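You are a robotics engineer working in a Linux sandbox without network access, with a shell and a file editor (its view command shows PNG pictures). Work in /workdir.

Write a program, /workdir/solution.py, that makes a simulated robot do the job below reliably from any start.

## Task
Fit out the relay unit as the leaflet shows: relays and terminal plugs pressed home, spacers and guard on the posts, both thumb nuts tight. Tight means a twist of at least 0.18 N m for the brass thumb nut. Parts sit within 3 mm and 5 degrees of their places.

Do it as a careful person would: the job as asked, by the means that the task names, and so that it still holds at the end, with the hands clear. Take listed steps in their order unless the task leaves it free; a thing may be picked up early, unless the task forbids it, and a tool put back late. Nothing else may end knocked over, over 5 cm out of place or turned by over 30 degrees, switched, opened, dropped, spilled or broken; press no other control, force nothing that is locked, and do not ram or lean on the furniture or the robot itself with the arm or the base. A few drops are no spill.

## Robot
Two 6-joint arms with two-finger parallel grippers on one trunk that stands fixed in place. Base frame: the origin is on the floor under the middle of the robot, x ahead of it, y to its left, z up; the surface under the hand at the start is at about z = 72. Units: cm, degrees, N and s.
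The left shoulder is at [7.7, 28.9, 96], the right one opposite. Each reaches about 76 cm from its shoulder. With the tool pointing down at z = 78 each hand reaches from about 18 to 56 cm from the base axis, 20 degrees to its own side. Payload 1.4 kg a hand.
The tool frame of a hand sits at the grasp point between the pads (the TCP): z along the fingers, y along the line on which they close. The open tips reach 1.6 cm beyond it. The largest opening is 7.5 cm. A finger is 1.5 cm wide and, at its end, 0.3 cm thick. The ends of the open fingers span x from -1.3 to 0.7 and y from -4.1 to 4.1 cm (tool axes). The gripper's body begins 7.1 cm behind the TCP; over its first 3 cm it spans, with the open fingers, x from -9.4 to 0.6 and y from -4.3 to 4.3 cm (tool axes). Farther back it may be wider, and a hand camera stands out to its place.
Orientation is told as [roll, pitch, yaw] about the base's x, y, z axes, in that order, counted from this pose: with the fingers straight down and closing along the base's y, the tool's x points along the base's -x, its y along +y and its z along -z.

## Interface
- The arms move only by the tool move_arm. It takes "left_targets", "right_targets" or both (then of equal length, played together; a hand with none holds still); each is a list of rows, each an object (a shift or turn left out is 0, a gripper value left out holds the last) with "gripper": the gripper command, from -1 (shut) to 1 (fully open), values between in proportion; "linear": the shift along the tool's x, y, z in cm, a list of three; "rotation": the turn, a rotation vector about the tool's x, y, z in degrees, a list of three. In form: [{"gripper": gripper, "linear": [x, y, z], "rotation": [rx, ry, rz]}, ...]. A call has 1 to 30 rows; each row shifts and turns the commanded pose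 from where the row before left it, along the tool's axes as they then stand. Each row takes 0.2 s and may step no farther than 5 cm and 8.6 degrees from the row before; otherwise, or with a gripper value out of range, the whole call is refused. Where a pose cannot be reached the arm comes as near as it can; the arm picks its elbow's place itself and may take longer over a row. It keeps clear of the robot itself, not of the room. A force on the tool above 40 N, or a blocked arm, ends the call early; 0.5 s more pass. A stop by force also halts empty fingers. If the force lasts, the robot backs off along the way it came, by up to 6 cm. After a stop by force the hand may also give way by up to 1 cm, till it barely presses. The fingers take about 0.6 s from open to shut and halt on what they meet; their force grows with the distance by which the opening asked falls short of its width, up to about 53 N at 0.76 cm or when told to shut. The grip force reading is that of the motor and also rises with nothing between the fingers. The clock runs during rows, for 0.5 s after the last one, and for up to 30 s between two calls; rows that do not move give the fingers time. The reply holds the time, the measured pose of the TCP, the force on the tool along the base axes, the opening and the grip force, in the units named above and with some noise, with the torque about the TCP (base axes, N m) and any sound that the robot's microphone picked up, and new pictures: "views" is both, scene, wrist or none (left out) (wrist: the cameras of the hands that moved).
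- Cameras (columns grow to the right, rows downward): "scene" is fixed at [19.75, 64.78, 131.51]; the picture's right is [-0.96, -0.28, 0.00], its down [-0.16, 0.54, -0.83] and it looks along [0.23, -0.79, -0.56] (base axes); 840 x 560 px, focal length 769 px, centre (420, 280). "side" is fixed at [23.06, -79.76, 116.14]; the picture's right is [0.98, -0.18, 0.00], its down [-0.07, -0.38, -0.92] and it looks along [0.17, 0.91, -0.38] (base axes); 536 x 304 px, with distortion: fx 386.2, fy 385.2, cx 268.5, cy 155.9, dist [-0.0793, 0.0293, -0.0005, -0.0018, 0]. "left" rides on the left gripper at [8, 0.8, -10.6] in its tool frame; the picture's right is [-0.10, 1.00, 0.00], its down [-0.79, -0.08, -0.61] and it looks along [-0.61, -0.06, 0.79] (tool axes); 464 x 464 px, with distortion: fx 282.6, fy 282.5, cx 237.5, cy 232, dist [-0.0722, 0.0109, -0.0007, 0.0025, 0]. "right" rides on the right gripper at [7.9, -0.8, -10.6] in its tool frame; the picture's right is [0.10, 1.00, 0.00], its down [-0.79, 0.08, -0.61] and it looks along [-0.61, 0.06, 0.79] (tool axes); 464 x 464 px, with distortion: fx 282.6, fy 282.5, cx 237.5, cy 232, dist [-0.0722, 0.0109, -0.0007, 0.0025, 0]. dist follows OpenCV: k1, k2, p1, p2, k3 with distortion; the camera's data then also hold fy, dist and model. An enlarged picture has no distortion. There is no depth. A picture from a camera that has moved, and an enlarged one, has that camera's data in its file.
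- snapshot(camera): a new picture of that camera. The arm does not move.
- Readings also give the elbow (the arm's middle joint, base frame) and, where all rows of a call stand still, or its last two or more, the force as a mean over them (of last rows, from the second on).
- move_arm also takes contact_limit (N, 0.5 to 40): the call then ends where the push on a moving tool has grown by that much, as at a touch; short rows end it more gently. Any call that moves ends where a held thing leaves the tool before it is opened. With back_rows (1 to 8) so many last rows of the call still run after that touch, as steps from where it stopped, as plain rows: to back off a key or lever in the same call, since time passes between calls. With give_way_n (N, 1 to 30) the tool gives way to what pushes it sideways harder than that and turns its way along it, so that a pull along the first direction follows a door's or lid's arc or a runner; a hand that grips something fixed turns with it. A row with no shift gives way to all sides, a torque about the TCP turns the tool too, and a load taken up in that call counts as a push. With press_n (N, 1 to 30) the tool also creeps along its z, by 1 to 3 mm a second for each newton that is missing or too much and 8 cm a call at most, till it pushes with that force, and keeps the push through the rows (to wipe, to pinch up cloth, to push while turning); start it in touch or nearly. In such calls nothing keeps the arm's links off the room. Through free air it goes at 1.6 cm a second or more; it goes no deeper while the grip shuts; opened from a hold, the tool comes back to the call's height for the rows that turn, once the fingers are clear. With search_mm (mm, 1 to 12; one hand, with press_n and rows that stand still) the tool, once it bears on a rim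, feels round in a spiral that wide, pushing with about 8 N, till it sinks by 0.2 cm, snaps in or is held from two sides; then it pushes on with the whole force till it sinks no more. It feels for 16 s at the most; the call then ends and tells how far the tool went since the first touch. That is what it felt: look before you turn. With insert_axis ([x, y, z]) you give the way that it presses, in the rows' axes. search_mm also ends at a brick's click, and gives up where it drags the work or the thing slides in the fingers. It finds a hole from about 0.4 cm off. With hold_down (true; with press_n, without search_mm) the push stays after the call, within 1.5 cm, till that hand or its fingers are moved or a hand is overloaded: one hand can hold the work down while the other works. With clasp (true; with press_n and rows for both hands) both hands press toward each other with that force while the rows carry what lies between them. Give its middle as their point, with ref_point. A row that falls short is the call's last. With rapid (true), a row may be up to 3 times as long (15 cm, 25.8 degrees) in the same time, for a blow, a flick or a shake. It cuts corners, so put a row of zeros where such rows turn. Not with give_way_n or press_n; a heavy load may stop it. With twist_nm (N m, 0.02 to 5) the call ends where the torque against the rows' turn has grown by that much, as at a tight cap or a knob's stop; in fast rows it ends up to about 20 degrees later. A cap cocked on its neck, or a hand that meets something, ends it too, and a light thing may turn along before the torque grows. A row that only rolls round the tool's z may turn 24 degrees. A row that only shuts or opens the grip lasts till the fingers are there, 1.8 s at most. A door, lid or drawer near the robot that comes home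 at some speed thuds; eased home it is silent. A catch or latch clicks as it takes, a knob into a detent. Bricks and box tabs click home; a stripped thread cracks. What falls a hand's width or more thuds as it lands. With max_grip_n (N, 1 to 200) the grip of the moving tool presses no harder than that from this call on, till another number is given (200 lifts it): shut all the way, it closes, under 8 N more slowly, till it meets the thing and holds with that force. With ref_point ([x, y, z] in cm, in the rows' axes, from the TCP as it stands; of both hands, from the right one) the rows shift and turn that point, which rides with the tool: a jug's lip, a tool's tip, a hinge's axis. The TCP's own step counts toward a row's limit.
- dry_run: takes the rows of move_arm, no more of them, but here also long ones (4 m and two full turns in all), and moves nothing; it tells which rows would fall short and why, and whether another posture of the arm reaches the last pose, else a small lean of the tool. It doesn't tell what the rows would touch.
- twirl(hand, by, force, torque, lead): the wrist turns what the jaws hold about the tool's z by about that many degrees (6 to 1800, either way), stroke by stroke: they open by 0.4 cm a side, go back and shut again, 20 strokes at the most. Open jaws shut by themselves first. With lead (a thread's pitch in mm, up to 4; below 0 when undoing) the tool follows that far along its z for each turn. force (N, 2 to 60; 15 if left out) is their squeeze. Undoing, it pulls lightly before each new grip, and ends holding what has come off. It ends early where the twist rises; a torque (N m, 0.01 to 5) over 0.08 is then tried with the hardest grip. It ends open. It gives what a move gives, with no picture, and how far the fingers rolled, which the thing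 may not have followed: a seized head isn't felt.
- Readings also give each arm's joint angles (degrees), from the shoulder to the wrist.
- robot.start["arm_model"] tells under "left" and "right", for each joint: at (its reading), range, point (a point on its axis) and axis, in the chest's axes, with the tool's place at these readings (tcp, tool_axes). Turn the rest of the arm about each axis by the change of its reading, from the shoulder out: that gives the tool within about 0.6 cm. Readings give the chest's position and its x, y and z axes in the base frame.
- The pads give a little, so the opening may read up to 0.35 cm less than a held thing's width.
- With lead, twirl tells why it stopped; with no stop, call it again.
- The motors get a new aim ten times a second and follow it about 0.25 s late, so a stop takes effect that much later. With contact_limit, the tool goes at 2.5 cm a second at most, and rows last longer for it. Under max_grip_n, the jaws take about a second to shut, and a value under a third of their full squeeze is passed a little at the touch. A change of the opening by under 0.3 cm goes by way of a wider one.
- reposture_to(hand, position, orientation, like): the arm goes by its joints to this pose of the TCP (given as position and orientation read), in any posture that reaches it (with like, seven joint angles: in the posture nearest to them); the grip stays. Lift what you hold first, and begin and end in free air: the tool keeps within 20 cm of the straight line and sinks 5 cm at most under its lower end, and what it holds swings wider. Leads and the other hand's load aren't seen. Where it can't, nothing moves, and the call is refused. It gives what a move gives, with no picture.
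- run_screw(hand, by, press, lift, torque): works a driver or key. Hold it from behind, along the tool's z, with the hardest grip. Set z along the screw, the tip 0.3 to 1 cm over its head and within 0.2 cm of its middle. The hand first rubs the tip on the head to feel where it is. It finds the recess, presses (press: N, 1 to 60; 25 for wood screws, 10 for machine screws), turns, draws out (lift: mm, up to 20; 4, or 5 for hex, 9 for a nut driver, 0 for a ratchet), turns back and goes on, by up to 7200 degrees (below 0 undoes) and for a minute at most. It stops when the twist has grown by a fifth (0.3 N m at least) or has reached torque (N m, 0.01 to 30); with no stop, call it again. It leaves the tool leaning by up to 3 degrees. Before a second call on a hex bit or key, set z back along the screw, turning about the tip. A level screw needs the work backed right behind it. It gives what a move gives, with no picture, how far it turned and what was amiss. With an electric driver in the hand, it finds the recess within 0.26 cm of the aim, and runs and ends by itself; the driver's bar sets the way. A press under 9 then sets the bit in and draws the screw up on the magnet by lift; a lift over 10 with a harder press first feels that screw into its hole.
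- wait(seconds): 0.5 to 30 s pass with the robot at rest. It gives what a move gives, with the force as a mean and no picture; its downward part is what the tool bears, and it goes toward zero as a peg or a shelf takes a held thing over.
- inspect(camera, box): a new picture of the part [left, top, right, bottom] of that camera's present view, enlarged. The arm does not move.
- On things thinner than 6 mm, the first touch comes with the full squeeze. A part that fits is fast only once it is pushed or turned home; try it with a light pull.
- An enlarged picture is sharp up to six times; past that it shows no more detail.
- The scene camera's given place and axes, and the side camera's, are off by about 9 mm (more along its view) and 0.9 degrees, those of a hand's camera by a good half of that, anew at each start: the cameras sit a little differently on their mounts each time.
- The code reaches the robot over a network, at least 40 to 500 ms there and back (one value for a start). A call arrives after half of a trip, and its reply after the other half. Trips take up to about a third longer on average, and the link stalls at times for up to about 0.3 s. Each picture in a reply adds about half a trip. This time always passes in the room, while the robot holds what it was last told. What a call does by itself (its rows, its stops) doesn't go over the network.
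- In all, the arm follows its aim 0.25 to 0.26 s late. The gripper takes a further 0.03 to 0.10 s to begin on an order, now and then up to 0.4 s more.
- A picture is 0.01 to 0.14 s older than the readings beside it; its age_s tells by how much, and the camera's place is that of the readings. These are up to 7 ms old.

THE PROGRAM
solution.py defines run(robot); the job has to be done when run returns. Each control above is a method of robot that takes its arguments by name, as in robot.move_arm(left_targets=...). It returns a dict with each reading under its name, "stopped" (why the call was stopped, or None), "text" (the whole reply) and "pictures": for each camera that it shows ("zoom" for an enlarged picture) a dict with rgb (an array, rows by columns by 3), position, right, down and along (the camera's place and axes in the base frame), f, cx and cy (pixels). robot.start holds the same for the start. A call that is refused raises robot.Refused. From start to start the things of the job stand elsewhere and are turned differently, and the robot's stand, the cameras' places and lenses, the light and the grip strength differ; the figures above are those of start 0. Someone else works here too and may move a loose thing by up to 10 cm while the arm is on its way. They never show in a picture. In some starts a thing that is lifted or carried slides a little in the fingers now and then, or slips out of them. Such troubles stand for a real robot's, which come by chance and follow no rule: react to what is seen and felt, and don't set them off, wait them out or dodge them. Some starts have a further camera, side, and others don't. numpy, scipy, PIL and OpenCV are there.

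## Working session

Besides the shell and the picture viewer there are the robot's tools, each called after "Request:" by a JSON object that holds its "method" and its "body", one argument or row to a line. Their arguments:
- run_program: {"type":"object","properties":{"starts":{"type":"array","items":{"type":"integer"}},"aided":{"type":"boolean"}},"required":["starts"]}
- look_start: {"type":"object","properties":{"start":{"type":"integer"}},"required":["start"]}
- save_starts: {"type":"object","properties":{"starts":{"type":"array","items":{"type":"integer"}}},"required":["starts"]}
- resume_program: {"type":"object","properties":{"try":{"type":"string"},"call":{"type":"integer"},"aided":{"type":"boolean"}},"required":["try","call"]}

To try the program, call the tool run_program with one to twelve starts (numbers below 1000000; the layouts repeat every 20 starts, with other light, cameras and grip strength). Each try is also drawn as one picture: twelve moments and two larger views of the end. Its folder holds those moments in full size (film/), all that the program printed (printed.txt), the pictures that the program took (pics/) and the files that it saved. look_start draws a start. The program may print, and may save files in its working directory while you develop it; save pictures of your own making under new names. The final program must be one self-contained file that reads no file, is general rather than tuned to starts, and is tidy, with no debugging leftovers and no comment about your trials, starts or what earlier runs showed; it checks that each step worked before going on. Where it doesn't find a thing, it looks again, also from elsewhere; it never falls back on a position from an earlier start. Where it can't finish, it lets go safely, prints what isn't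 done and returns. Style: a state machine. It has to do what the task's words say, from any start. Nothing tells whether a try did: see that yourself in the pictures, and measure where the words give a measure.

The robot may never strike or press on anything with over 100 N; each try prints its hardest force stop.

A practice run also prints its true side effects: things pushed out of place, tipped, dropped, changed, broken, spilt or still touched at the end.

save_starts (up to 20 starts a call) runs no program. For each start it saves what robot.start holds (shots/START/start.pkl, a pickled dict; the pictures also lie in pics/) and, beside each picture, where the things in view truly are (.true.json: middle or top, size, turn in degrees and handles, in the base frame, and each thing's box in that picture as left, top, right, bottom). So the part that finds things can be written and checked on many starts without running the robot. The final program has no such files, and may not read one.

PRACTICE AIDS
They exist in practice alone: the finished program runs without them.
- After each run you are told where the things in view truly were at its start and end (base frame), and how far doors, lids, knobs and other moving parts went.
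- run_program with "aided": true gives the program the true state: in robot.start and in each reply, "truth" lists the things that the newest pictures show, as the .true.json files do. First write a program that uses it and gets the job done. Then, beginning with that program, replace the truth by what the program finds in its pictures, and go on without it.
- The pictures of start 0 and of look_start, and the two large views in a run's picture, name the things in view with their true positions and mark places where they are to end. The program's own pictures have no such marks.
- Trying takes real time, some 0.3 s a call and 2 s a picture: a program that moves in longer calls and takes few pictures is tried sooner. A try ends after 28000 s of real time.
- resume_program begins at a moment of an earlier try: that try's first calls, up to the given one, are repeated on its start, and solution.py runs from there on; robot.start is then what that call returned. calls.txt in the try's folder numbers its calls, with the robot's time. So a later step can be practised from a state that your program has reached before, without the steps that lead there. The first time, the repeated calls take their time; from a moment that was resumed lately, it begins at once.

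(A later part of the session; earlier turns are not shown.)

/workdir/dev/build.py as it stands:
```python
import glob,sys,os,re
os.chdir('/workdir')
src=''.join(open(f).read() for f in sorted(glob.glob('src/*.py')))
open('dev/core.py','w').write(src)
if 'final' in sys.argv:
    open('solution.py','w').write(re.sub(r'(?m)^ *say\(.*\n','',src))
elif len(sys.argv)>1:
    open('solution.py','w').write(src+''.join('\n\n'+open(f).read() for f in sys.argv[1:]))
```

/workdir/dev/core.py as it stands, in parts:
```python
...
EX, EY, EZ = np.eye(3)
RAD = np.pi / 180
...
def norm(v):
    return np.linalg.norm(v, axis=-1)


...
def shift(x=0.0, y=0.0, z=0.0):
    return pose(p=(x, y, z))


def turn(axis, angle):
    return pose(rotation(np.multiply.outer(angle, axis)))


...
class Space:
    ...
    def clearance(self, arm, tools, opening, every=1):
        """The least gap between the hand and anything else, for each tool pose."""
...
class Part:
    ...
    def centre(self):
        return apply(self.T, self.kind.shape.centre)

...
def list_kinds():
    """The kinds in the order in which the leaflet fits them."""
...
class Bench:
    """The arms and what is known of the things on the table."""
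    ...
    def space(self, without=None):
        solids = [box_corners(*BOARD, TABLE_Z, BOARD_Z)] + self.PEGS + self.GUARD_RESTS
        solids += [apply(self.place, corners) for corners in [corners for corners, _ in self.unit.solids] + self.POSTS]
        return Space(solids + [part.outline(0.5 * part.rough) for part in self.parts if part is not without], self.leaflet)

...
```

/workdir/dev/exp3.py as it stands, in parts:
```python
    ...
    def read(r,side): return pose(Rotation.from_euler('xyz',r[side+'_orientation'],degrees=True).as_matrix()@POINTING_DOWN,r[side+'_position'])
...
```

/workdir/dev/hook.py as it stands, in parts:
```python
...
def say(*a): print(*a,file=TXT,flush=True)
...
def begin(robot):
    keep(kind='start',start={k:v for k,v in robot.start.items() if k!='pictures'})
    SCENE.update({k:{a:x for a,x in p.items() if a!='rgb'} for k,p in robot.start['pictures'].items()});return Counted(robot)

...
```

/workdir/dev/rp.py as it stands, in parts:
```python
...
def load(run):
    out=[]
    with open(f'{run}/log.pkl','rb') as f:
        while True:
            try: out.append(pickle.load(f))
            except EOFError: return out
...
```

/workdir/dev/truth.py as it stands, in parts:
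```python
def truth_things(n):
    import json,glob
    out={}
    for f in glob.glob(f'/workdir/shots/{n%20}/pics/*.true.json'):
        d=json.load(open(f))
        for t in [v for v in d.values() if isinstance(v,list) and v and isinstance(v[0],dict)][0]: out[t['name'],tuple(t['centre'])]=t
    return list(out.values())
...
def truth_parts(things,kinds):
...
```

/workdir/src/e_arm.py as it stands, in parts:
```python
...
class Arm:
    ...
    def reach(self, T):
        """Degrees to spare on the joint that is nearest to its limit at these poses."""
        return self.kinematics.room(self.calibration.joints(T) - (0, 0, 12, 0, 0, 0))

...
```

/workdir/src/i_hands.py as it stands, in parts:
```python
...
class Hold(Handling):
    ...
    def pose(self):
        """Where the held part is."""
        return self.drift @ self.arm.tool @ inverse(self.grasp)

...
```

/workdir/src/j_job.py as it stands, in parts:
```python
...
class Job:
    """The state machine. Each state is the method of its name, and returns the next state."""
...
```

```bash
cd /workdir; cat src/i_hands.py; cat dev/hook.py dev/main.py
```

```text
# ------------------------------------------------------------ handling parts

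class Handling:
    """One arm at work on one part. The drift is what the calibration is seen to be off by at the unit."""

    def __init__(self, bench, arm, part):
        self.bench, self.arm, self.part, self.kind = bench, arm, part, part.kind
        self.space = bench.space(part)
        self.drift = np.eye(4)

    def above(self, tool, opening, least, load=None):
        """A pose over a tool pose at which the hand and its load are well clear of everything."""
        poses = pose(p=np.outer(least + np.arange(0, 8, 0.5), EZ)) @ tool
        merit = np.minimum(self.space.clearance(self.arm, poses, opening), 1.2) + np.minimum(self.arm.reach(poses) - 2, 0)
        if load is not None:
            merit += np.minimum(self.space.distance(apply(poses, load)).min(-1), 2.0)
        return poses[merit.argmax()]

    def see_unit(self, T):
        """Measures the drift, with the part at about T. Returns an enlarged picture of the part, placed by the unit."""
        arm, bench, shape = self.arm, self.bench, self.kind.shape
        centre = apply(inverse(self.drift) @ T, shape.centre)
        views = [arm.look(), arm.look(centre - 0.6 * EZ, shape.radius + 1.2)]
        cover = views[1].cover.copy()
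        for view in views:
            view.T = self.drift @ view.T
            bench.obstruct(view, self.part, unit_too=False).obstruct(shape, T)
            view.T = inverse(self.drift) @ view.T
        doubt = inverse_twists(bench.place) @ arm.calibration.doubt(arm.q)
        twists = np.linalg.cholesky(2 * doubt @ doubt.T + np.diag([0.15, 0.15, 0.05, 0.05, 0.05, 0.3]) ** 2)
        fit = refit(bench.unit, views, bench.place, twists, 0)
        if fit.support < 0.65:
            slid = refit(bench.unit, views, bench.place, np.diag([0.7, 0.7, 0.2, 0.4, 0.4, 4]), 8, 100)
            fit = slid if slid.support > fit.support + 0.05 else fit
        if fit.support > 0.6 and (np.array(gap(fit.T, bench.place)) > (0.9, 1.5)).any():
            bench.move_unit(fit.T)
            self.space = bench.space(self.part)
        say('  unit', apply(bench.place @ inverse(fit.T), centre) - centre, rotation_vector(fit.T), 'sup %.2f match %.2f seen %d' % (fit.support, fit.match, fit.seen), 'pic', views[0].n)
        if fit.support < 0.45:
            raise Setback('the unit is not seen where it stood', survey=True)
        self.drift = bench.place @ inverse(fit.T)
        views[1].T, views[1].cover = self.drift @ views[1].T, cover
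        return bench.obstruct(views[1], self.part)

    def see_seated(self, seat, rise=0.0):
        """How high the part, let go, is seen over its seat; None where it is not seen there."""
        T = self.bench.place @ seat @ shift(z=rise)
        view = self.see_unit(T)
        seat = self.bench.place @ seat
        fit = refit(self.kind.shape, [view], seat @ shift(z=rise), np.diag([0.06, 0.06, 0.3, 0.7, 0.7, 1]), 0)
        say('  seated', untwist(inverse(seat) @ fit.T), 'sup %.2f match %.2f' % (fit.support, fit.match), 'pic', view.n)
        return self.height_of(inverse(seat) @ fit.T) if fit.support > 0.5 and fit.match > 0.3 else None

    def height_of(self, offset):
        """How high a part with this offset from its seat stands; of a tilted one, the higher end counts."""
        return max(offset[2, 3], (apply(offset, self.kind.hull) - self.kind.hull)[:, 2].max() - 0.1)

    def withdraw(self):
        arm = self.arm
        arm.move(shift(z=1.5) @ arm.tool, 0.5)
        arm.move(self.above(arm.tool, arm.width, 1.0))


class Hold(Handling):
    """A part in the fingers, from the grasp to the release. The grasp is the tool's pose in the part's frame."""

    SQUEEZE = 30
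    PECKS = 10

    def __init__(self, bench, arm, part, grasp, width):
        super().__init__(bench, arm, part)
        self.grasp = self.expected = grasp
        self.width, self.shut, self.depth = width, False, 0.0

    @property
    def pose(self):
        """Where the held part is."""
        return self.drift @ self.arm.tool @ inverse(self.grasp)

    @property
    def load(self):
        return apply(inverse(self.grasp), np.r_[self.kind.hull, self.kind.shape.spot[:150]])

    @property
    def holding(self):
        return self.shut and self.arm.width > 0.6

    def tool_for(self, T):
        return inverse(self.drift) @ T @ self.grasp

    def go(self, T, pace, **options):
        """Takes the part straight to a pose."""
        if not self.arm.move(self.tool_for(T), pace, **options):
            raise Setback('the hand was stopped with the ' + self.kind.name)
        if self.shut and not self.holding:
            raise Setback('the %s slipped out' % self.kind.name)

    def lower(self, T, heights):
        """Comes down over T by stages, each of which makes up for the last one's miss."""
        for height in heights:
            goal = shift(z=height) @ T
            self.go(goal, 0.25 if gap(goal, self.pose)[0] < 1.6 else 0.7)

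    # -- taking and leaving

    def pick(self):
        arm, part, bench, shape = self.arm, self.part, self.bench, self.kind.shape
        bench.use(arm)
        bench.travel(arm, self.above(part.T @ self.grasp, arm.OPEN, Planner.LIFT), arm.OPEN)
        view = bench.obstruct(arm.look(part.centre, shape.radius + 1), part)
        fit = refit(shape, [view], part.T, spread(part.T, part.centre, np.eye(3), (0.25, 0.25, 0.15), (1.5, 1.5, 4)))
        say('  pick fit', untwist(inverse(part.T) @ fit.T), 'sup %.2f match %.2f' % (fit.support, fit.match), 'pic', view.n)
        if fit.support < 0.4 or fit.match < 0.3:
            raise Setback('the %s is not seen where it was' % self.kind.name)
        part.T = fit.T
        goal = self.tool_for(part.T)
        arm.grip(self.width + Planner.GAP)
        self.lower(part.T, (part.corners[:, 2].max() - apply(goal, 1.6 * EZ)[2] + 0.5, 0.35, 0))
        say('  at grasp', untwist(inverse(goal) @ arm.tool))
        if gap(goal, arm.tool)[0] > 0.4:
            raise Setback('the fingers did not get round the ' + self.kind.name)
        arm.grip(0, max_grip_n=self.SQUEEZE)
        say('  closed', arm.width, self.width)
        if not -0.45 < arm.width - self.width < 0.25:
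            raise Setback('the fingers did not close on the ' + self.kind.name)
        self.shut = True
        self.grasp = self.expected = self.squared(inverse(arm.tool) @ part.T)
        self.go(self.above(arm.tool, self.width, 2.0, self.load) @ inverse(self.grasp), 0.7)
        self.see_part(bench.obstruct(arm.look(apply(self.pose, shape.centre), shape.radius + 1), part))

    def squared(self, inside):
        """The grasp once the pads have centred and squared a part that lay at this pose in the tool frame."""
        centre = apply(inside, self.kind.shape.centre)
        axes = self.kind.grasps[:, :3, 1] @ inside[:3, :3].T
        square = pose(swing(axes[axes[:, 1].argmax()], EY), centre * (1, 0, 1)) @ pose(p=-centre)
        return inverse(square @ inside)

    def see_part(self, view):
        """Measures the grasp, and notes where the part has slid in the fingers."""
        tool = view.T @ inverse(self.arm.calibration.mount)
        T = tool @ inverse(self.expected)
        fit, slid = (refit(self.kind.shape, [view], T, spread(T, apply(tool, PINCH), tool[:3, :3], shifts, turns), rounds)
                     for shifts, turns, rounds in (((0.1, 0.06, 0.1), (0.7, 1.5, 0.7), 6), ((0.45, 0.06, 0.45), (0.7, 12, 0.7), 9)))
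        say('  in hand', untwist(inverse(tool) @ fit.T @ self.expected), 'sup %.2f match %.2f' % (fit.support, fit.match), '| wide', untwist(inverse(tool) @ slid.T @ self.expected), 'sup %.2f match %.2f' % (slid.support, slid.match), 'pic', view.n)
        if slid.support > fit.support + 0.06 and slid.match > fit.match - 0.1:
            fit, self.expected = slid, self.squared(inverse(tool) @ slid.T)
        self.grasp = inverse(fit.T) @ tool
        if fit.support < 0.33 or fit.match < 0.2:
            raise Setback('the %s is not seen as it should sit in the fingers' % self.kind.name)

    def carry(self, T):
        """Takes the part to a pose over T, just clear of the work."""
        goal = self.above(self.tool_for(T), self.width, 1.0, self.load)
        self.bench.travel(self.arm, goal, load=self.load, space=self.space)

    def release(self):
        arm = self.arm
        self.part.T = self.pose
        arm.relax()
        arm.grip(arm.width + Planner.GAP)
        self.shut = False
        self.withdraw()

    def put_down(self, T):
        """Sets the part down at T, or lets go as near over it as the hand can get."""
        self.carry(T)
        heights = np.arange(-0.3, 6, 0.1)
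        room = self.space.clearance(self.arm, self.tool_for(pose(p=np.outer(heights + 0.3, EZ)) @ T), self.width)
        lowest = heights[np.minimum(room, 0.03).argmax()]
        self.lower(T, (lowest + 1.0, lowest + 0.55))
        self.go(shift(z=lowest) @ T, 0.15, trust=0)
        self.release()
        self.part.T[2, 3] = T[2, 3]

    # -- fitting

    def measure(self, seat):
        """How far the held part is beside its seat, and how high over it."""
        self.see_part(self.see_unit(self.pose))
        offset = inverse(self.bench.place @ seat) @ self.pose
        say('  measured', untwist(offset))
        return offset[:2, 3], self.height_of(offset)

    def push(self, aim, height, pace):
        """Aims at a height over a pose on the unit; where the part is held back, the soft arm presses on it."""
        self.go(self.bench.place @ aim @ shift(z=height), pace, trust=0)
        self.depth = height
        self.part.fast = self.kind.snaps and (self.part.fast or 'snap' in self.arm.heard or 'click' in self.arm.heard)
        say('  push %.2f' % height, untwist(inverse(self.bench.place @ aim) @ self.pose), st(self.arm))

    def press(self, aim, force):
        """Aims deeper step by step till the part is pressed with that force or snaps in."""
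        while not self.part.fast and self.depth > self.kind.stop - 0.4 * force and self.arm.force[2] < force:
            self.push(aim, self.depth - np.clip((force - self.arm.force[2]) / 4, 0.4, 0.9), 0.2)

    def hover(self, seat, aim):
        """Brings the part just over its seat."""
        entry = self.kind.entry
        self.lower(self.bench.place @ aim, (entry + 0.7, entry + 0.45))
        self.measure(seat)
        tool = self.tool_for(self.bench.place @ seat)
        if self.arm.reach(tool) < 1 or self.space.clearance(self.arm, tool, self.width) < -0.02:
            raise Setback('the %s has slid too far in the fingers' % self.kind.name)
        self.lower(self.bench.place @ aim, [entry + 0.25])

    def press_home(self, seat, aim):
        """Tells whether the pins give way under a firm touch, and the part then snaps in."""
        self.press(aim, 8)
        beside, height = self.measure(seat)
        if height < self.kind.entry - 0.1:
            self.press(seat @ shift(*beside), 20)
            self.arm.relax()
            self.part.fast = self.measure(seat)[1] < 0.2 or self.part.fast
        return self.part.fast

    def slide_down(self, seat, aim):
        """Lowers the part along its post, as far as it goes."""
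        self.push(aim, self.kind.stop - 0.3, 0.3)
        if self.measure(seat)[1] > self.kind.stop + 0.25:
            self.press(aim, 7)

    def insert(self, seat):
        """Touches down where pins and holes most likely meet till they do, takes the part home and lets go."""
        entry = self.kind.entry
        self.carry(self.bench.place @ seat @ shift(z=entry + 0.5))
        self.measure(seat)
        self.lower(self.bench.place @ seat, [entry + 1.0])
        self.measure(seat)
        offsets = np.stack(np.meshgrid(*[np.linspace(-0.45, 0.45, 31)] * 2), -1)
        belief = (1 + (norm(offsets) / 0.24) ** 2) ** -3
        for _ in range(self.PECKS):
            best = offsets.reshape(-1, 2)[cv2.GaussianBlur(belief, (0, 0), 2.5).argmax()]
            say(' peck', best)
            self.hover(seat, seat @ shift(*best))
            self.push(seat @ shift(*best), entry - 0.8, 0.1)
            beside, height = self.measure(seat)
            if self.kind.snaps:
                if norm(beside) < 0.3 and self.press_home(seat, seat @ shift(*beside)):
                    return self.release()
            elif height < entry - 0.35 and norm(beside) < 0.4:
                self.slide_down(seat, seat @ shift(*beside))
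                return self.release()
            belief *= 1 - 0.85 * np.exp(-0.5 * (norm(offsets - beside) / 0.09) ** 2)
            self.arm.relax()
            self.go(shift(z=1.0) @ self.pose, 0.5)
        raise Setback('the %s did not go onto its seat' % self.kind.name)

    def seated(self, seat):
        """Whether the part, let go, is seen on its seat."""
        height = self.see_seated(seat, self.kind.stop)
        self.part.fast = self.kind.snaps and (self.part.fast if height is None else height < 0.25)
        return height is not None and height < self.kind.stop + 0.25


class Screwing(Handling):
    """Turns a nut down its post stroke by stroke, and tightens it."""

    OPENING = 3.6
    STROKE = 120
    TORQUE, LASTING_TORQUE = 0.36, 0.3
    PITCH = 0.1

    def __init__(self, bench, part):
        super().__init__(bench, None, part)
        self.height = part.kind.stop
        self.arm, self.grasp, self.first, self.last = self.plan()
        self.angle, self.trim = self.first, np.zeros((2, 3))

    def plan(self):
        """The arm, its grasp, and the first and last angle of a stroke."""
        seat, angles, options = self.bench.place @ self.part.seat, np.arange(-360, 360, 10.0), []
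        for arm in self.bench.arms:
            for lean in (0, 5, 10, 15, 20, 25, 30, 35, -10, -20):
                grasp = tool_pose(1.2 * EZ, 0, lean) @ pose(p=-PINCH)
                tools = seat @ turn(EZ, angles) @ grasp
                room = np.minimum(arm.reach(tools), arm.reach(shift(z=3) @ tools))
                room[self.space.clearance(arm, tools, self.OPENING) < 0.03] = 0
                room[self.space.clearance(arm, shift(z=3) @ tools, self.OPENING) < 1.0] = 0
                room[1:][abs(np.diff(arm.calibration.joints(tools), axis=0)).max(1) > 40] = 0
                for steps in range(4, self.STROKE // 10 + 1, 2):
                    least = np.lib.stride_tricks.sliding_window_view(room, steps + 1).min(1)
                    k = least.argmax()
                    if least[k] > 2:
                        cost = 40 / steps + 8 / least[k] + abs(lean) / 20
                        options.append((cost, arm, grasp, angles[k + steps], angles[k]))
                        say('   option', arm.side, lean, angles[k + steps], angles[k], 'room %.1f cost %.2f' % (least[k], cost)) if steps == 12 else None
        if not options:
            raise Setback('no hand can turn the nut')
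        return min(options, key=lambda option: option[0])[1:]

    def tools(self, angles, height):
        """Tool poses round the post, trimmed by what the hand has missed it by at the two ends of a stroke."""
        share = ((self.first - np.asarray(angles)) / (self.first - self.last))[..., None]
        trim = pose(p=self.trim[0] * (1 - share) + self.trim[1] * share)
        return trim @ self.bench.place @ self.part.seat @ shift(z=height) @ turn(EZ, angles) @ self.grasp

    def swing_to(self, angle, height, step=7.0, **options):
        angles = np.linspace(self.angle, angle, int(abs(angle - self.angle) / step) + 2)[1:]
        arrived = self.arm.follow(self.arm.calibration.joints(self.tools(angles, height)), trust=0, **options)
        self.angle = angle if arrived else angle + (self.nut_pose()[1] - angle + 180) % 360 - 180
        return arrived

    def nut_pose(self):
        """Where the fingers would have the nut, from its seat, and at which angle."""
        offset = inverse(self.bench.place @ self.part.seat) @ self.drift @ self.arm.tool @ inverse(self.grasp)
        return offset[:3, 3], np.arctan2(offset[1, 0], offset[0, 0]) / RAD

    def check(self, end):
        """With the fingers open at one end of the stroke, measures the nut's height and the hand's miss."""
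        height = self.see_seated(self.part.seat, self.height)
        if height is not None:
            self.height = 0.3 * self.height + 0.7 * height
        miss = (self.bench.place @ self.part.seat)[:3, :3] @ (self.nut_pose()[0] - self.height * EZ)
        self.trim[end] = np.clip(self.trim[end] - 0.55 * miss, -1, 1)
        say('  check', end, 'height %.2f' % self.height, 'miss', miss, 'trim', self.trim[end])
        return height is not None, norm(miss * (1, 1, 0.7))

    def come_in(self):
        """Brings the open fingers round the nut and tries a stroke without it."""
        arm, bench = self.arm, self.bench
        bench.use(arm)
        bench.travel(arm, self.above(self.tools(self.first, self.height), self.OPENING, 2.5), self.OPENING + 0.8)
        height = self.see_seated(self.part.seat, self.height)
        if height is None:
            height = self.see_seated(self.part.seat, 0.1)
        if height is None:
            self.part.seat = None
            raise Setback('the nut is not seen on its post')
        self.height, post = height, (bench.place @ self.part.seat)[:3, 3]
        self.trim[:] = apply(inverse(self.drift), post) - post
        for rise in (1.5, 0.5, 0):
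            arm.move(self.tools(self.first, self.height + rise), 0.4)
        self.swing_to(self.last, self.height)
        self.check(1)

    def go_back(self):
        self.swing_to(self.first, self.height)
        for tolerance in (0.22, 0.22, 0.26, 0.3, 0.35):
            seen, miss = self.check(0)
            if miss < tolerance:
                return seen
            self.swing_to(self.first, self.height)
        raise Setback('the fingers do not get round the nut')

    def grip(self, force):
        self.arm.grip(0, max_grip_n=force)
        say('  gripped', self.arm.width)
        if not 2.1 < self.arm.width < 2.8:
            raise Setback('the fingers did not close on the nut')

    def run_down(self):
        """One stroke with a light grip. Tells whether the nut ran freely."""
        self.grip(30)
        press = 0.3 if self.height > self.kind.stop - 0.12 else 0.05
        free = self.swing_to(self.last, self.height - press, 7 if self.height > 0.15 else 4, twist_nm=0.2)
        say('  stroke', free, 'angle %.0f' % self.angle, self.nut_pose(), st(self.arm))
        return free and self.arm.torque[2] < 0.25

    def tighten(self):
        """One stroke in small steps with a hard grip. Tells whether the nut is tight."""
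        self.grip(200)
        readings, tight = [0.0] * 8, False
        while self.angle > self.last and not tight:
            if not self.swing_to(max(self.angle - (6 if readings[-1] < 0.2 else 2.5), self.last), self.height, 1.5):
                raise Setback('the hand was stopped at the nut')
            readings.append(self.arm.torque[2])
            tight = np.mean(readings[-3:]) >= self.TORQUE or np.mean(readings[-8:]) >= self.LASTING_TORQUE
        say('  tighten', np.array(readings[8:]), 'angle %.0f' % self.angle, self.nut_pose(), st(self.arm))
        return tight

    def let_go(self):
        self.arm.relax()
        self.angle += (self.nut_pose()[1] - self.angle + 180) % 360 - 180
        self.arm.grip(self.OPENING)

    def screw(self):
        self.come_in()
        free, unseen = True, 0
        for stroke in range(int(3 * self.kind.stop / self.PITCH * 360 / (self.first - self.last))):
            unseen = 0 if self.go_back() else unseen + 1
            if unseen > 3:
                raise Setback('the nut is not seen on its post')
            if free or self.height > 0.25:
                free, tight = self.run_down(), False
            else:
                tight = self.tighten()
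            self.let_go()
            if tight:
                self.withdraw()
                return
            if self.angle < self.last + 10 and stroke % 3 == 0:
                self.swing_to(self.last, self.height)
                self.check(1)
        raise Setback('the nut did not run down')
import pickle,time,zlib
np.set_printoptions(precision=2,suppress=True,linewidth=220,formatter={'float':lambda x:f'{x:.2f}'})
LOG=open('log.pkl','ab');TXT=open('out.txt','a')
def say(*a): print(*a,file=TXT,flush=True)
def keep(**k): pickle.dump(k,LOG);LOG.flush()
_look=Arm.look;NPIC=[0]
def look(self,point=None,radius=None):
    v=_look(self,point,radius);v.n=NPIC[0];NPIC[0]+=1
    keep(kind='pic',n=v.n,side=self.side,png=cv2.imencode('.png',v.rgb)[1],f=v.f,c=v.c,T=v.T,grey=v.grey,q=self.q,tool=self.tool,width=self.width,point=point,truth=self.reply.get('truth'))
    return v
Arm.look=look
_sight=Bench.sight_unit
def sight(self,arm,view,start=None):
    T0=view.T;t=time.process_time();f=_sight(self,arm,view,start)
    if f is None: say('pic',view.n,'UNIT NOT SEEN')
    else:
        say('pic',view.n,arm.side,'unit',untwist(f.T),'sup %.2f match %.2f seen %d surprise %.1f'%(f.support,f.match,f.seen,f.surprise),'cpu %.2f'%(time.process_time()-t))
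        keep(kind='unit',n=view.n,side=arm.side,q=arm.q,camera=view.T,information=f.information)
    return f
Bench.sight_unit=sight
_mount=Arm.find_mount
def mount_(self,views):
    m=self.calibration.mount;ok=_mount(self,views);say('mount',ok,untwist(inverse(m)@self.calibration.mount),'x',self.calibration.x[:18]);keep(kind='mount',side=self.side,nominal=m,mount=self.calibration.mount);return ok
Arm.find_mount=mount_

def scene(b,arm,point,r=3.5,cam='scene'):
    p=SCENE[cam];T=pose(np.array([p['right'],p['down'],p['along']]).T,p['position'])
    X=apply(inverse(T),point+arm.calibration.origin);u=X[:2]/X[2]*p['f']+(p['cx'],p['cy']);h=r/X[2]*p['f']+18
    z=b.robot.inspect(camera=cam,box=[int(u[0]-h),int(u[1]-h),int(u[0]+h),int(u[1]+h)])['pictures']['zoom']
    keep(kind='scene',n=NPIC[0],png=cv2.imencode('.png',z['rgb'])[1]);say('scene pic',NPIC[0]);NPIC[0]+=1
import re,os
SCENE={}
def st(arm):
    t=' '.join(l for l in arm.reply['text'].split('\n') if not l.startswith(('left_','right_','chest','clock','truth')))
    t=re.sub(r"(left|right) joints allow[^]]*\]",'',t)
    return f"F {np.array(arm.reply[arm.side+'_ft_force'])} M {np.array(arm.reply[arm.side+'_torque'])} w {arm.width} "+t[:420]
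class Counted:
    def __init__(s,robot,n=0): s.r=robot;s.n=n;s.start=robot.start;s.Refused=robot.Refused
    def __getattr__(s,k):
        if k.startswith('__') or k=='r': raise AttributeError(k)
        f=getattr(s.r,k)
        def g(**a):
            s.n+=1;return f(**a)
        return g
    def __getstate__(s): return {'n':s.n}
class Pk(pickle.Pickler):
    def reducer_override(s,o):
        if isinstance(o,type) and o.__name__ in globals() and globals()[o.__name__] is o and o.__module__!='builtins' and not o.__module__.startswith('scipy'): return (eval,('__import__("builtins").SOL[%r]'%o.__name__,))
        return NotImplemented
import builtins;builtins.SOL=globals()
def checkpoint(robot,state,tag):
    with open(f'cp{robot.n}.pkl','wb') as f: Pk(f).dump((robot,state,SCENE,NPIC[0]))
    say('checkpoint',robot.n,tag)
def restore(robot,path):
    c,state,sc,n=pickle.load(open(path,'rb'));c.__init__(robot,c.n);SCENE.update(sc);NPIC[0]=n;return c,state
def begin(robot):
    keep(kind='start',start={k:v for k,v in robot.start.items() if k!='pictures'})
    SCENE.update({k:{a:x for a,x in p.items() if a!='rgb'} for k,p in robot.start['pictures'].items()});return Counted(robot)

_send=Arm.send
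def send_(self,rows,**o):
    g,l=self.goal,self.lead;ok=_send(self,rows,**o);r=self.reply
    keep(kind='move',side=self.side,rows=rows,options=o,goal=g,lead=l,q=self.q,F=r[self.side+'_ft_force'],M=r[self.side+'_torque'],ok=ok,width=self.width,heard=self.heard,clock=r['clock'],ff=r[self.side+'_finger_force'])
    return ok
Arm.send=send_
Space.__getstate__=lambda s:{'z':zlib.compress(pickle.dumps(s.__dict__),1)}
Space.__setstate__=lambda s,d:s.__dict__.update(pickle.loads(zlib.decompress(d['z'])))
def mark(job,state):
    if state.name in('CHOOSE','SURVEY','INSERT','SCREW','RECOVER') and not os.environ.get('NOCP'): checkpoint(job.bench.robot,(job,state.name),state.name)
def run(robot):
    import traceback
    try: Job(begin(robot)).run()
    except Exception: say(traceback.format_exc());raise
```

```bash
cd /workdir; cat dev/t16.py; cat dev/truth.py; cat dev/rp.py | head -60; python3 - <<'E'
import json,glob
for n in (1,8):
    f=sorted(glob.glob(f'/workdir/shots/{n}/pics/*scene*.true.json'))[0]
    for t in json.load(open(f))['things'] if isinstance(json.load(open(f)),dict) else json.load(open(f)):
        print(n,t)
E
```

```text
from dv import *
exec(open('truth.py').read())
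import sys
kinds=list_kinds();print([len(k.grasps) for k in kinds])
class R: pass
def lean(T): return -np.arcsin(T[2,0])/RAD
def yaw(T): return np.arctan2(-T[0,1],T[1,1])/RAD
for n in map(int,sys.argv[1:]):
    r=R();r.start=pickle.load(open(f'../shots/{n}/start.pkl','rb'));b=Bench(r);O,b.parts,b.leaflet=truth_parts(truth_things(n),kinds)
    for a in b.arms: a.calibration.origin=O
    print('layout',n)
    for k in kinds:
        for seat in k.seats:
            p=[p for p in b.parts if p.kind is k and p.seat is None][0];t=time.time();s=f'{k.name} {p.centre} tilt {p.tilt}:'
            for it in range(4):
                pl=Planner(b,p,[seat]);g=pl.first_grasp()
                if g is None: s+=' NONE';break
                T,S=pl.destination(*g);fin=S is not None;A,B=p.T@g[1],T@(S if fin else np.eye(4))@g[1];s+=f' | {pl.total:.1f} {g[0].side[0]} w{g[2]:.1f} ({yaw(A):.0f},{lean(A):.0f})->({yaw(B):.0f},{lean(B):.0f})';p.T=T
                if fin: break
                s+=f' at {T[:2,3]}'
            p.T=p.seat=seat;print(s,'%.1fs'%(time.time()-t))
def truth_things(n):
    import json,glob
    out={}
    for f in glob.glob(f'/workdir/shots/{n%20}/pics/*.true.json'):
        d=json.load(open(f))
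        for t in [v for v in d.values() if isinstance(v,list) and v and isinstance(v[0],dict)][0]: out[t['name'],tuple(t['centre'])]=t
    return list(out.values())
KNAME={'yellow relay':'relay','orange terminal plug':'orange plug','green terminal plug':'green plug','blue terminal plug':'blue plug','white spacer':'spacer','relay guard':'guard','brass thumb nut':'nut'}
def truth_parts(things,kinds):
    U=[t for t in things if t['name']=='relay unit'][0]['centre'];O=np.array([U[0],U[1],73.96]);K={k.name:k for k in kinds};out=[]
    for t in things:
        if t['name'] in KNAME:
            k=K[KNAME[t['name']]];R=rotation(EZ*(t['yaw']+90))@rotation(EY*t['tilt']);c=k.shape.centre
            p=Part(k,pose(R,np.array(t['centre'])-O-R@c));p.tilt=t['tilt'];out.append(p)
    lf=[t for t in things if 'leaflet' in t['name']][0]
    return O,out,pose(p=np.r_[np.array(lf['centre'][:2])-O[:2],TABLE_Z])@turn(EZ,lf['yaw']+90)@shift(x=-6.6)
"offline: restore checkpoints, serve logged pictures"
import sys,os,re,glob,pickle,time
G={'__name__':'sol'};os.makedirs('/tmp/rp',exist_ok=True);here=os.getcwd();src=open('core.py').read()+open('hook.py').read();os.chdir('/tmp/rp');exec(src,G);os.chdir(here)
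globals().update({k:v for k,v in G.items() if not k.startswith('__')})
OUT=[]
G['say']=lambda *a:OUT.append(' '.join(map(str,a)))
def load(run):
    out=[]
    with open(f'{run}/log.pkl','rb') as f:
        while True:
            try: out.append(pickle.load(f))
            except EOFError: return out
def view_of(l):
    v=View(dict(rgb=cv2.imdecode(l['png'],1),f=l['f'],cx=l['c'][0]+.5,cy=l['c'][1]+.5),l['T'],l['grey']);v.n=l['n'];v.obstruct(finger_shape(l['width']),l['tool']);return v
def serve(arm,P,ns):
    ns=list(ns);arm.q,arm.width=P[ns[0]]['q'],P[ns[0]]['width']
    arm.look=lambda *a:view_of(P[ns.pop(0)])
def job_of(run,n):
    job=pickle.load(open(f'{run}/cp{n}.pkl','rb'))[1][0];b=job.bench
    new={k.name:k for k in list_kinds()}
    for k in b.kinds: k.__dict__.update(new[k.name].__dict__)
    b.unit,b.panel,b.fixture=unit_shape(),leaflet_shape(),unit_shape(True)
    for p in b.parts:
        if p.seat is not None: b.mount(p,p.seat)
    return job
def sections(run):
    sec=[]
    for l in open(run+'/out.txt'):
        if l.startswith('## '): sec.append([l.strip(),None,[]])
        elif l.startswith('checkpoint'): sec[-1][1]=int(l.split()[1])
        else: sec[-1][2].append(l.rstrip())
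    return sec
1 {'name': 'white spacer', 'centre': [29.1, -7.8, 74.4], 'size': [1.4, 1.4, 4.9], 'yaw': 57.0, 'tilt': 0, 'foot_top_z': [72.0, 76.9], 'box': [453, 229, 465, 259]}
1 {'name': 'white spacer', 'centre': [31.0, 20.9, 74.4], 'size': [1.4, 1.4, 4.9], 'yaw': -119.0, 'tilt': 0, 'foot_top_z': [72.0, 76.9], 'box': [538, 434, 557, 460]}
1 {'name': 'relay guard', 'centre': [37.1, -7.4, 73.7], 'size': [16.0, 3.8, 1.1], 'yaw': -88.0, 'tilt': 2, 'foot_top_z': [72.8, 74.6], 'box': [365, 215, 444, 326]}
1 {'name': 'yellow relay', 'centre': [32.6, 10.0, 75.0], 'size': [2.1, 2.7, 4.2], 'yaw': -121.0, 'tilt': 0, 'foot_top_z': [72.9, 77.1], 'box': [480, 351, 507, 382]}
1 {'name': 'yellow relay', 'centre': [57.6, 1.9, 73.0], 'size': [2.1, 2.7, 4.2], 'yaw': 160.0, 'tilt': 90, 'foot_top_z': [72.0, 74.1], 'box': [251, 373, 291, 409]}
1 {'name': 'yellow relay', 'centre': [47.8, -14.7, 75.0], 'size': [2.1, 2.7, 4.2], 'yaw': -131.0, 'tilt': 0, 'foot_top_z': [72.9, 77.1], 'box': [291, 229, 319, 261]}
1 {'name': 'orange terminal plug', 'centre': [29.7, -1.3, 72.7], 'size': [2.1, 1.5, 2.0], 'yaw': 104.0, 'tilt': 90, 'foot_top_z': [72.0, 73.5], 'box': [463, 280, 486, 305]}
1 {'name': 'green terminal plug', 'centre': [51.5, 13.2, 73.9], 'size': [2.9, 1.5, 2.0], 'yaw': -141.0, 'tilt': 0, 'foot_top_z': [72.9, 74.9], 'box': [339, 438, 365, 472]}
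1 {'name': 'blue terminal plug', 'centre': [43.0, 13.4, 73.9], 'size': [3.8, 1.5, 2.0], 'yaw': -89.0, 'tilt': 0, 'foot_top_z': [72.9, 74.9], 'box': [411, 409, 436, 449]}
1 {'name': 'brass thumb nut', 'centre': [58.4, -28.1, 72.6], 'size': [2.6, 2.6, 1.3], 'yaw': -1.0, 'tilt': 0, 'foot_top_z': [72.0, 73.3], 'box': [192, 194, 213, 214]}
1 {'name': 'brass thumb nut', 'centre': [46.6, -26.6, 72.6], 'size': [2.6, 2.6, 1.3], 'yaw': -1.0, 'tilt': 0, 'foot_top_z': [72.0, 73.3], 'box': [279, 177, 298, 195]}
1 {'name': 'relay unit', 'centre': [48.7, -0.3, 76.7], 'size': [17.0, 10.6, 7.7], 'yaw': -90.0, 'tilt': 0, 'foot_top_z': [72.9, 80.6], 'box': [274, 276, 403, 425]}
1 {'name': 'relay unit leaflet', 'centre': [66.9, -2.8, 86.5], 'size': [42.0, 13.6, 29.0], 'yaw': -90.0, 'tilt': 0, 'foot_top_z': [72.0, 101.0], 'box': [37, 100, 294, 560]}
8 {'name': 'white spacer', 'centre': [48.2, -15.1, 75.3], 'size': [1.4, 1.4, 4.9], 'yaw': -171.0, 'tilt': 0, 'foot_top_z': [72.9, 77.8], 'box': [363, 224, 374, 255]}
8 {'name': 'white spacer', 'centre': [45.7, 21.0, 74.4], 'size': [1.4, 1.4, 4.9], 'yaw': -17.0, 'tilt': 0, 'foot_top_z': [72.0, 76.9], 'box': [365, 448, 379, 480]}
8 {'name': 'relay guard', 'centre': [42.5, -17.3, 74.6], 'size': [16.0, 3.8, 1.1], 'yaw': -89.0, 'tilt': 0, 'foot_top_z': [74.1, 75.2], 'box': [394, 194, 421, 271]}
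8 {'name': 'yellow relay', 'centre': [55.1, 14.1, 75.0], 'size': [2.1, 2.7, 4.2], 'yaw': 41.0, 'tilt': 0, 'foot_top_z': [72.9, 77.1], 'box': [283, 390, 313, 428]}
8 {'name': 'yellow relay', 'centre': [41.3, -4.5, 75.0], 'size': [2.1, 2.7, 4.2], 'yaw': -40.0, 'tilt': 0, 'foot_top_z': [72.9, 77.1], 'box': [402, 277, 427, 311]}
8 {'name': 'yellow relay', 'centre': [45.2, 7.2, 75.0], 'size': [2.1, 2.7, 4.2], 'yaw': 6.0, 'tilt': 0, 'foot_top_z': [72.9, 77.1], 'box': [372, 347, 391, 380]}
8 {'name': 'orange terminal plug', 'centre': [42.6, 1.1, 73.9], 'size': [2.1, 1.5, 2.0], 'yaw': -84.0, 'tilt': 0, 'foot_top_z': [72.9, 74.9], 'box': [398, 322, 411, 344]}
8 {'name': 'green terminal plug', 'centre': [53.7, -26.2, 73.6], 'size': [2.9, 1.5, 2.0], 'yaw': 141.0, 'tilt': 26, 'foot_top_z': [72.0, 75.1], 'box': [329, 189, 349, 207]}
8 {'name': 'blue terminal plug', 'centre': [34.1, -12.6, 72.7], 'size': [3.8, 1.5, 2.0], 'yaw': 86.0, 'tilt': 90, 'foot_top_z': [72.0, 73.5], 'box': [457, 252, 472, 278]}
8 {'name': 'brass thumb nut', 'centre': [61.4, -16.6, 72.8], 'size': [2.6, 2.6, 1.3], 'yaw': 44.0, 'tilt': 19, 'foot_top_z': [71.6, 74.1], 'box': [273, 235, 292, 252]}
8 {'name': 'brass thumb nut', 'centre': [38.2, 13.8, 73.5], 'size': [2.6, 2.6, 1.3], 'yaw': -67.0, 'tilt': 0, 'foot_top_z': [72.9, 74.2], 'box': [426, 404, 447, 426]}
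8 {'name': 'relay unit', 'centre': [53.7, -0.3, 76.7], 'size': [17.0, 10.6, 7.7], 'yaw': -90.0, 'tilt': 0, 'foot_top_z': [72.9, 80.6], 'box': [275, 252, 366, 379]}
8 {'name': 'relay unit leaflet', 'centre': [72.6, -3.0, 86.5], 'size': [42.0, 13.6, 29.0], 'yaw': -90.0, 'tilt': 0, 'foot_top_z': [72.0, 101.0], 'box': [44, 50, 262, 450]}
```

```bash
cd /workdir/dev; cat > t20.py <<'E'
from dv import *
exec(open('truth.py').read())
import sys
kinds=list_kinds()
class R: pass
def lean(T): return -np.arcsin(T[...,2,0])/RAD
def yaw(T): return np.arctan2(-T[...,0,1],T[...,1,1])/RAD
for n,name,at in ((1,'relay',(8.9,2.2)),(8,'nut',(7.7,-16.3))):
    r=R();r.start=pickle.load(open(f'../shots/{n}/start.pkl','rb'));b=Bench(r);O,b.parts,b.leaflet=truth_parts(truth_things(n),kinds)
    for a in b.arms: a.calibration.origin=O
    p=[p for p in b.parts if p.kind.name==name and norm(p.centre[:2]-at)<1][0];k=p.kind
    print(n,name,p.centre,'leaflet',b.leaflet[:3,3],'zaxis',p.T[:3,2])
    sp=b.space(p)
    for extra in (0,90,180,270):
        T=pose(p=p.centre)@turn(EZ,extra)@pose(p=-p.centre)@p.T
        for a in b.arms:
            tools=T@k.grasps
            ok=(-tools[:,2,2]>0.3)&(abs(tools[:,2,1])<0.7)
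            tl=tools[ok];w=k.widths[ok]
            room=np.minimum(a.reach(tl),a.reach(shift(z=3)@tl))
            clear=np.array([min(sp.clearance(a,t[None],ww+g)[0] for g in (0,.9)) for t,ww in zip(tl,w)])
            s=np.minimum((room-2.5)/10,clear-0.1);o=np.argsort(-s)[:3]
            print(extra,a.side,' | '.join('yaw %.0f lean %.0f w %.1f room %.1f clear %.2f'%(yaw(tl[i]),lean(tl[i]),w[i],room[i],clear[i]) for i in o))
E
python3 t20.py
```

```text
1 relay [8.90 2.20 -0.96] leaflet [11.60 -2.50 -1.96] zaxis [-0.34 -0.94 0.00]
0 right yaw 70 lean 40 w 2.1 room 29.5 clear -0.03 | yaw 70 lean 40 w 2.1 room 27.4 clear -0.03 | yaw 70 lean 40 w 2.1 room 28.8 clear -0.04
0 left yaw -110 lean 40 w 2.1 room -33.4 clear -2.41 | yaw -110 lean 40 w 2.1 room -33.5 clear -2.37 | yaw -110 lean 40 w 2.1 room -33.6 clear -2.56
90 right yaw -20 lean 50 w 2.1 room 21.3 clear 0.06 | yaw -20 lean 50 w 2.1 room 19.6 clear -0.05 | yaw -20 lean 50 w 2.1 room 20.6 clear -0.13
90 left yaw -20 lean 30 w 2.1 room 23.7 clear 0.57 | yaw -20 lean 40 w 2.1 room 44.0 clear 0.42 | yaw -20 lean 40 w 2.1 room 46.3 clear 0.42
180 right yaw 70 lean 40 w 2.1 room 18.6 clear 0.42 | yaw 70 lean 40 w 2.1 room 17.7 clear 0.27 | yaw 70 lean 50 w 2.1 room 37.5 clear 0.27
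180 left yaw -110 lean 30 w 2.1 room -34.0 clear -1.55 | yaw -110 lean 40 w 2.1 room -34.1 clear -2.95 | yaw -110 lean 30 w 2.1 room -34.1 clear -1.71
270 right yaw -20 lean 40 w 2.1 room 4.8 clear 0.11 | yaw -20 lean 40 w 2.1 room 7.7 clear -0.03 | yaw -20 lean 40 w 2.1 room 2.6 clear -0.03
270 left yaw -20 lean 30 w 2.1 room 31.6 clear 0.18 | yaw -20 lean 30 w 2.1 room 30.8 clear 0.11 | yaw -20 lean 40 w 2.1 room 51.6 clear 0.11
8 nut [7.70 -16.30 -1.16] leaflet [12.30 -2.70 -1.96] zaxis [-0.23 0.23 0.95]
0 right yaw 105 lean 13 w 2.6 room 2.4 clear -0.03 | yaw 75 lean 10 w 2.6 room 24.0 clear -0.03 | yaw -46 lean 39 w 2.6 room 19.6 clear -0.03
0 left yaw -17 lean 65 w 2.6 room 7.1 clear -1.60 | yaw -17 lean 65 w 2.6 room 10.3 clear -1.60 | yaw -46 lean 59 w 2.6 room -13.4 clear -1.60
90 right yaw -107 lean -7 w 2.6 room 2.1 clear -0.03 | yaw -107 lean -16 w 2.6 room 4.6 clear -0.03 | yaw -107 lean -7 w 2.6 room 2.1 clear -0.03
90 left yaw -77 lean 65 w 2.6 room -5.6 clear -1.60 | yaw -77 lean 65 w 2.6 room 0.2 clear -1.60 | yaw -46 lean 55 w 2.6 room 6.5 clear -1.60
180 right yaw 13 lean 29 w 2.6 room 38.1 clear 0.12 | yaw 13 lean 19 w 2.6 room 4.5 clear 0.12 | yaw 13 lean 38 w 2.6 room 56.1 clear -0.03
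180 left yaw -46 lean 71 w 2.6 room 17.2 clear -1.60 | yaw -46 lean 61 w 2.6 room -13.3 clear -1.60 | yaw -46 lean 61 w 2.6 room -1.9 clear -1.60
270 right yaw 73 lean 52 w 2.6 room 13.9 clear -0.03 | yaw 15 lean 23 w 2.6 room 20.0 clear -0.03 | yaw -15 lean 38 w 2.6 room 32.1 clear -0.03
270 left yaw -15 lean 65 w 2.6 room 14.0 clear -1.60 | yaw -15 lean 56 w 2.6 room -5.6 clear -1.60 | yaw -46 lean 63 w 2.6 room 16.5 clear -1.60
```

```bash
cd /workdir; python3 dev/build.py dev/hook.py dev/main.py; cd dev; cat f1.py r1.py; python3 -m pyflakes core.py 2>&1 | head -20; time python3 t16.py 2 14 2>&1 | cut -c1-200
```

```text
from dv import *
import core,sys
exec(open('truth.py').read())
core.say=lambda *a: print('   ',*a) if 'v' in sys.argv else None
class R: pass
for run in sorted(glob.glob('../runs/010_*')):
    n=int(run.split('start')[1])
    if any(a.isdigit() for a in sys.argv) and str(n) not in sys.argv: continue
    L=load(run);r=R();r.start=pickle.load(open(f'../shots/{n%20}/start.pkl','rb'));b=Bench(r);O,TP,LF=truth_parts(truth_things(n),b.kinds)
    U={l['n']:l['camera'] for l in L if l['kind']=='unit'};V=[]
    for l in L:
        if l['kind']=='pic' and l['point'] is None:
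            v=view_of(l);v.obstruct(finger_shape(7.5),l['tool']);v.T=U.get(l['n'],v.T);V.append(v)
    t=time.time();ok=b.find_leaflet(V);t1=time.time();f=Finder(b);f.list_parts(V)
    s=f'{n} leaflet {ok} {untwist(inverse(LF)@b.leaflet)[[0,1,5]]} {t1-t:.1f}s {time.time()-t1:.1f}s |'
    for p in TP:
        d=min([norm(q.centre-p.centre) for q in b.parts if q.kind is p.kind],default=99);s+=f' {d:.1f}' if d<1 else f' MISS {p.kind.name} {p.centre} {d:.1f}'
    print(s)
from rp import *
run=glob.glob('../runs/'+sys.argv[1])[0];P={l['n']:l for l in load(run) if l['kind']=='pic'}
for i,(title,cp,lines) in enumerate(sections(run)):
    if not re.search('INSERT ('+sys.argv[2]+')',title): continue
    if len(sys.argv)>3 and str(cp) not in sys.argv[3:]: continue
    job=job_of(run,cp);h=job.hold;seat=inverse(job.bench.place)@job.target;print(title,cp);pushed=False
    for j,l in enumerate(lines):
        if l.startswith('  push'): pushed=l.split()[1]
        if l.startswith('  unit') and j+2<len(lines) and lines[j+2].startswith('  measured'):
            n=int(l.split()[-1])
            if pushed or j<1:
                serve(h.arm,P,[n,n+1]);OUT.clear();t=time.process_time()
                try: h.measure(seat)
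                except Setback as e: print(e)
                f=lambda L:'u'+re.search(r'sup (\S+)',L[0])[1]+' h'+re.search(r'sup (\S+)',L[1])[1]+' '+L[2][11:]
                if len(OUT)>2: print(n,f'{str(pushed):6s}',f(lines[j:j+3]),' -> ',f(OUT),'%.1fs'%(time.process_time()-t))
            pushed=False
python3.13: No module named pyflakes
[864, 648, 648, 648, 2592, 216, 1296]
layout 2
relay [-9.80 5.90 1.04] tilt 0: | 2.1 r w2.7 (-48,0)->(90,0) 0.2s
relay [-1.80 12.80 1.04] tilt 0: | 1.1 l w2.7 (68,20)->(-90,20) 0.2s
relay [-16.40 14.40 1.04] tilt 0: | 4.9 l w2.7 (-85,10)->(-0,10) at [-10.17 5.14] | 0.5 r w2.7 (-0,20)->(90,20) 2.0s
orange plug [2.60 12.90 -0.06] tilt 0: | 5.7 l w2.0 (18,10)->(-120,10) at [-10.17 5.14] | 0.8 r w2.0 (60,20)->(-0,20) 1.4s
green plug [-10.50 17.30 -0.06] tilt 0: | 1.9 l w1.5 (16,10)->(-90,10) 0.1s
blue plug [-18.50 -13.80 -0.96] tilt 0: | 2.7 r w1.5 (86,0)->(90,0) 0.1s
spacer [-8.80 10.40 1.34] tilt 0: | 1.0 r w1.4 (61,20)->(90,20) 2.4s
spacer [-5.70 16.80 1.34] tilt 0: | 1.0 l w1.4 (-27,20)->(-90,20) 2.5s
guard [-10.90 -10.80 0.34] tilt 8: | 1.2 r w3.8 (88,20)->(90,20) 0.1s
nut [15.50 -25.30 -1.36] tilt 0: | 4.9 r w2.6 (42,40)->(0,40) 0.6s
nut [-16.20 4.70 -0.46] tilt 0: | 1.3 l w2.6 (-74,10)->(-30,10) 0.7s
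layout 14
relay [-18.10 22.30 0.14] tilt 0: | 1.9 r w2.7 (25,30)->(90,30) 0.1s
relay [-9.70 22.70 0.14] tilt 0: | 3.1 r w2.7 (12,30)->(90,30) 0.1s
relay [-10.90 7.60 1.04] tilt 0: | 2.5 r w2.7 (59,30)->(90,30) 0.1s
orange plug [-18.90 11.80 -0.96] tilt 0: | 0.9 r w2.0 (24,20)->(-0,20) 0.1s
green plug [-0.30 -28.30 -0.96] tilt 0: | 0.9 r w2.9 (-6,20)->(-0,20) 0.1s
blue plug [-11.70 -4.70 -0.06] tilt 0: | 1.0 r w1.5 (63,20)->(90,20) 0.1s
spacer [-1.40 15.50 1.34] tilt 0: | 2.0 r w1.4 (24,30)->(90,30) 1.6s
spacer [-10.00 15.60 1.34] tilt 0: | 5.9 l w1.4 (-10,40)->(-75,40) 1.3s
guard [-11.80 -16.80 0.64] tilt 0: | 2.1 r w3.8 (87,30)->(90,30) 0.1s
nut [-18.50 -10.00 -1.36] tilt 0: | 1.5 r w2.6 (-8,20)->(15,20) 0.5s
nut [2.60 -20.50 -0.46] tilt 0: | 2.1 r w2.6 (12,30)->(30,30) 0.4s
real	0m16.058s
user	0m15.388s
sys	0m0.483s
```

```bash
cd /workdir/dev; (time python3 f1.py 100 101 103 2>&1 | cut -c1-250) 2>&1 & (python3 r1.py '017_start5' 'nut' 2>&1 | cut -c1-220 | head -20); wait; ls ../runs | tr '\n' ' '
```

```text
## INSERT nut clock 1707 1191
483 False  u0.75 h0.94 [0.59 0.22 3.93 -0.06 0.11 -0.58]  ->  u0.79 h0.94 [0.57 0.20 3.87 0.05 -0.11 -0.51] 0.8s
489 0.60   u0.82 h0.89 [-0.00 -0.01 0.68 -0.21 -0.06 0.19]  ->  u0.82 h0.89 [-0.01 -0.02 0.66 -0.17 -0.22 0.27] 0.7s
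491 0.37   u0.82 h0.90 [-0.00 -0.01 0.68 -0.16 -0.02 0.13]  ->  u0.83 h0.90 [-0.01 -0.03 0.67 -0.10 -0.15 0.22] 0.7s
## INSERT nut clock 1805 1259
507 False  u0.88 h0.98 [-0.31 0.15 3.70 -0.23 0.26 -0.20]  ->  u0.90 h0.99 [-0.29 0.13 3.70 -0.13 0.40 -0.15] 0.8s
513 0.60   u0.87 h0.96 [0.01 0.08 1.29 0.22 0.25 0.07]  ->  u0.90 h0.97 [0.02 0.11 1.30 0.18 0.30 0.21] 0.7s
517 0.60   u0.88 h0.95 [-0.04 -0.07 0.69 -0.02 0.23 -0.20]  ->  u0.90 h0.95 [-0.03 -0.05 0.68 -0.01 0.20 -0.14] 0.7s
519 0.37   u0.88 h0.95 [-0.04 -0.06 0.69 -0.01 0.21 -0.12]  ->  u0.89 h0.95 [-0.03 -0.05 0.68 -0.00 0.19 -0.09] 0.7s
100 leaflet True [-0.02 0.07 0.07] 1.5s 6.9s | 0.2 0.1 0.2 0.2 0.1 0.4 0.1 0.2 0.2 0.2 0.2
101 leaflet True [-0.12 0.03 0.09] 0.8s 5.1s | 0.3 0.3 0.3 0.3 0.2 0.5 0.4 0.3 0.3 0.3 0.2
103 leaflet True [-0.04 -0.34 -0.21] 0.7s 5.2s | 0.2 0.1 0.2 0.2 0.1 0.1 0.4 0.4 0.7 0.1 0.4

real	0m22.067s
user	0m22.622s
sys	0m0.235s
002_start0 003_start0 004_start19 005_start10 005_start7 006_start19 006_start7 007_start19 008_start19 009_start6 010_start100 010_start101 010_start103 010_start104 010_start105 010_start107 010_start108 010_start109 010_start110 010_start111 010_start112 010_start114 011_start0 011_start2 012_start19 012_start2 013_start13 013_start2 014_start3 014_start5 014_start6 015_start5 016_start5 017_start0 017_start5 
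```

```bash
cd /workdir; cat >> dev/hook.py <<'E'
T_BEGIN=time.time()
_mark=mark
def mark(job,state):
    _mark(job,state)
    if time.time()-T_BEGIN>float(WALL) or job.setbacks>MAXSET: raise SystemExit('dev limit')
WALL,MAXSET=6000,4
E
cat > dev/main.py <<'E'
def run(robot):
    import traceback
    try: Job(begin(robot)).run()
    except SystemExit: say('DEV LIMIT')
    except Exception: say(traceback.format_exc());raise
    say('cpu %.0f wall %.0f'%(time.process_time(),time.time()-T_BEGIN))
E
python3 dev/build.py dev/hook.py dev/main.py; df -h /workdir | tail -1; free -g | head -2
```

```text
/dev/vda        252G  4.5G   77G   6% /
               total        used        free      shared  buff/cache   available
Mem:               3           0           3           0           0           3
```

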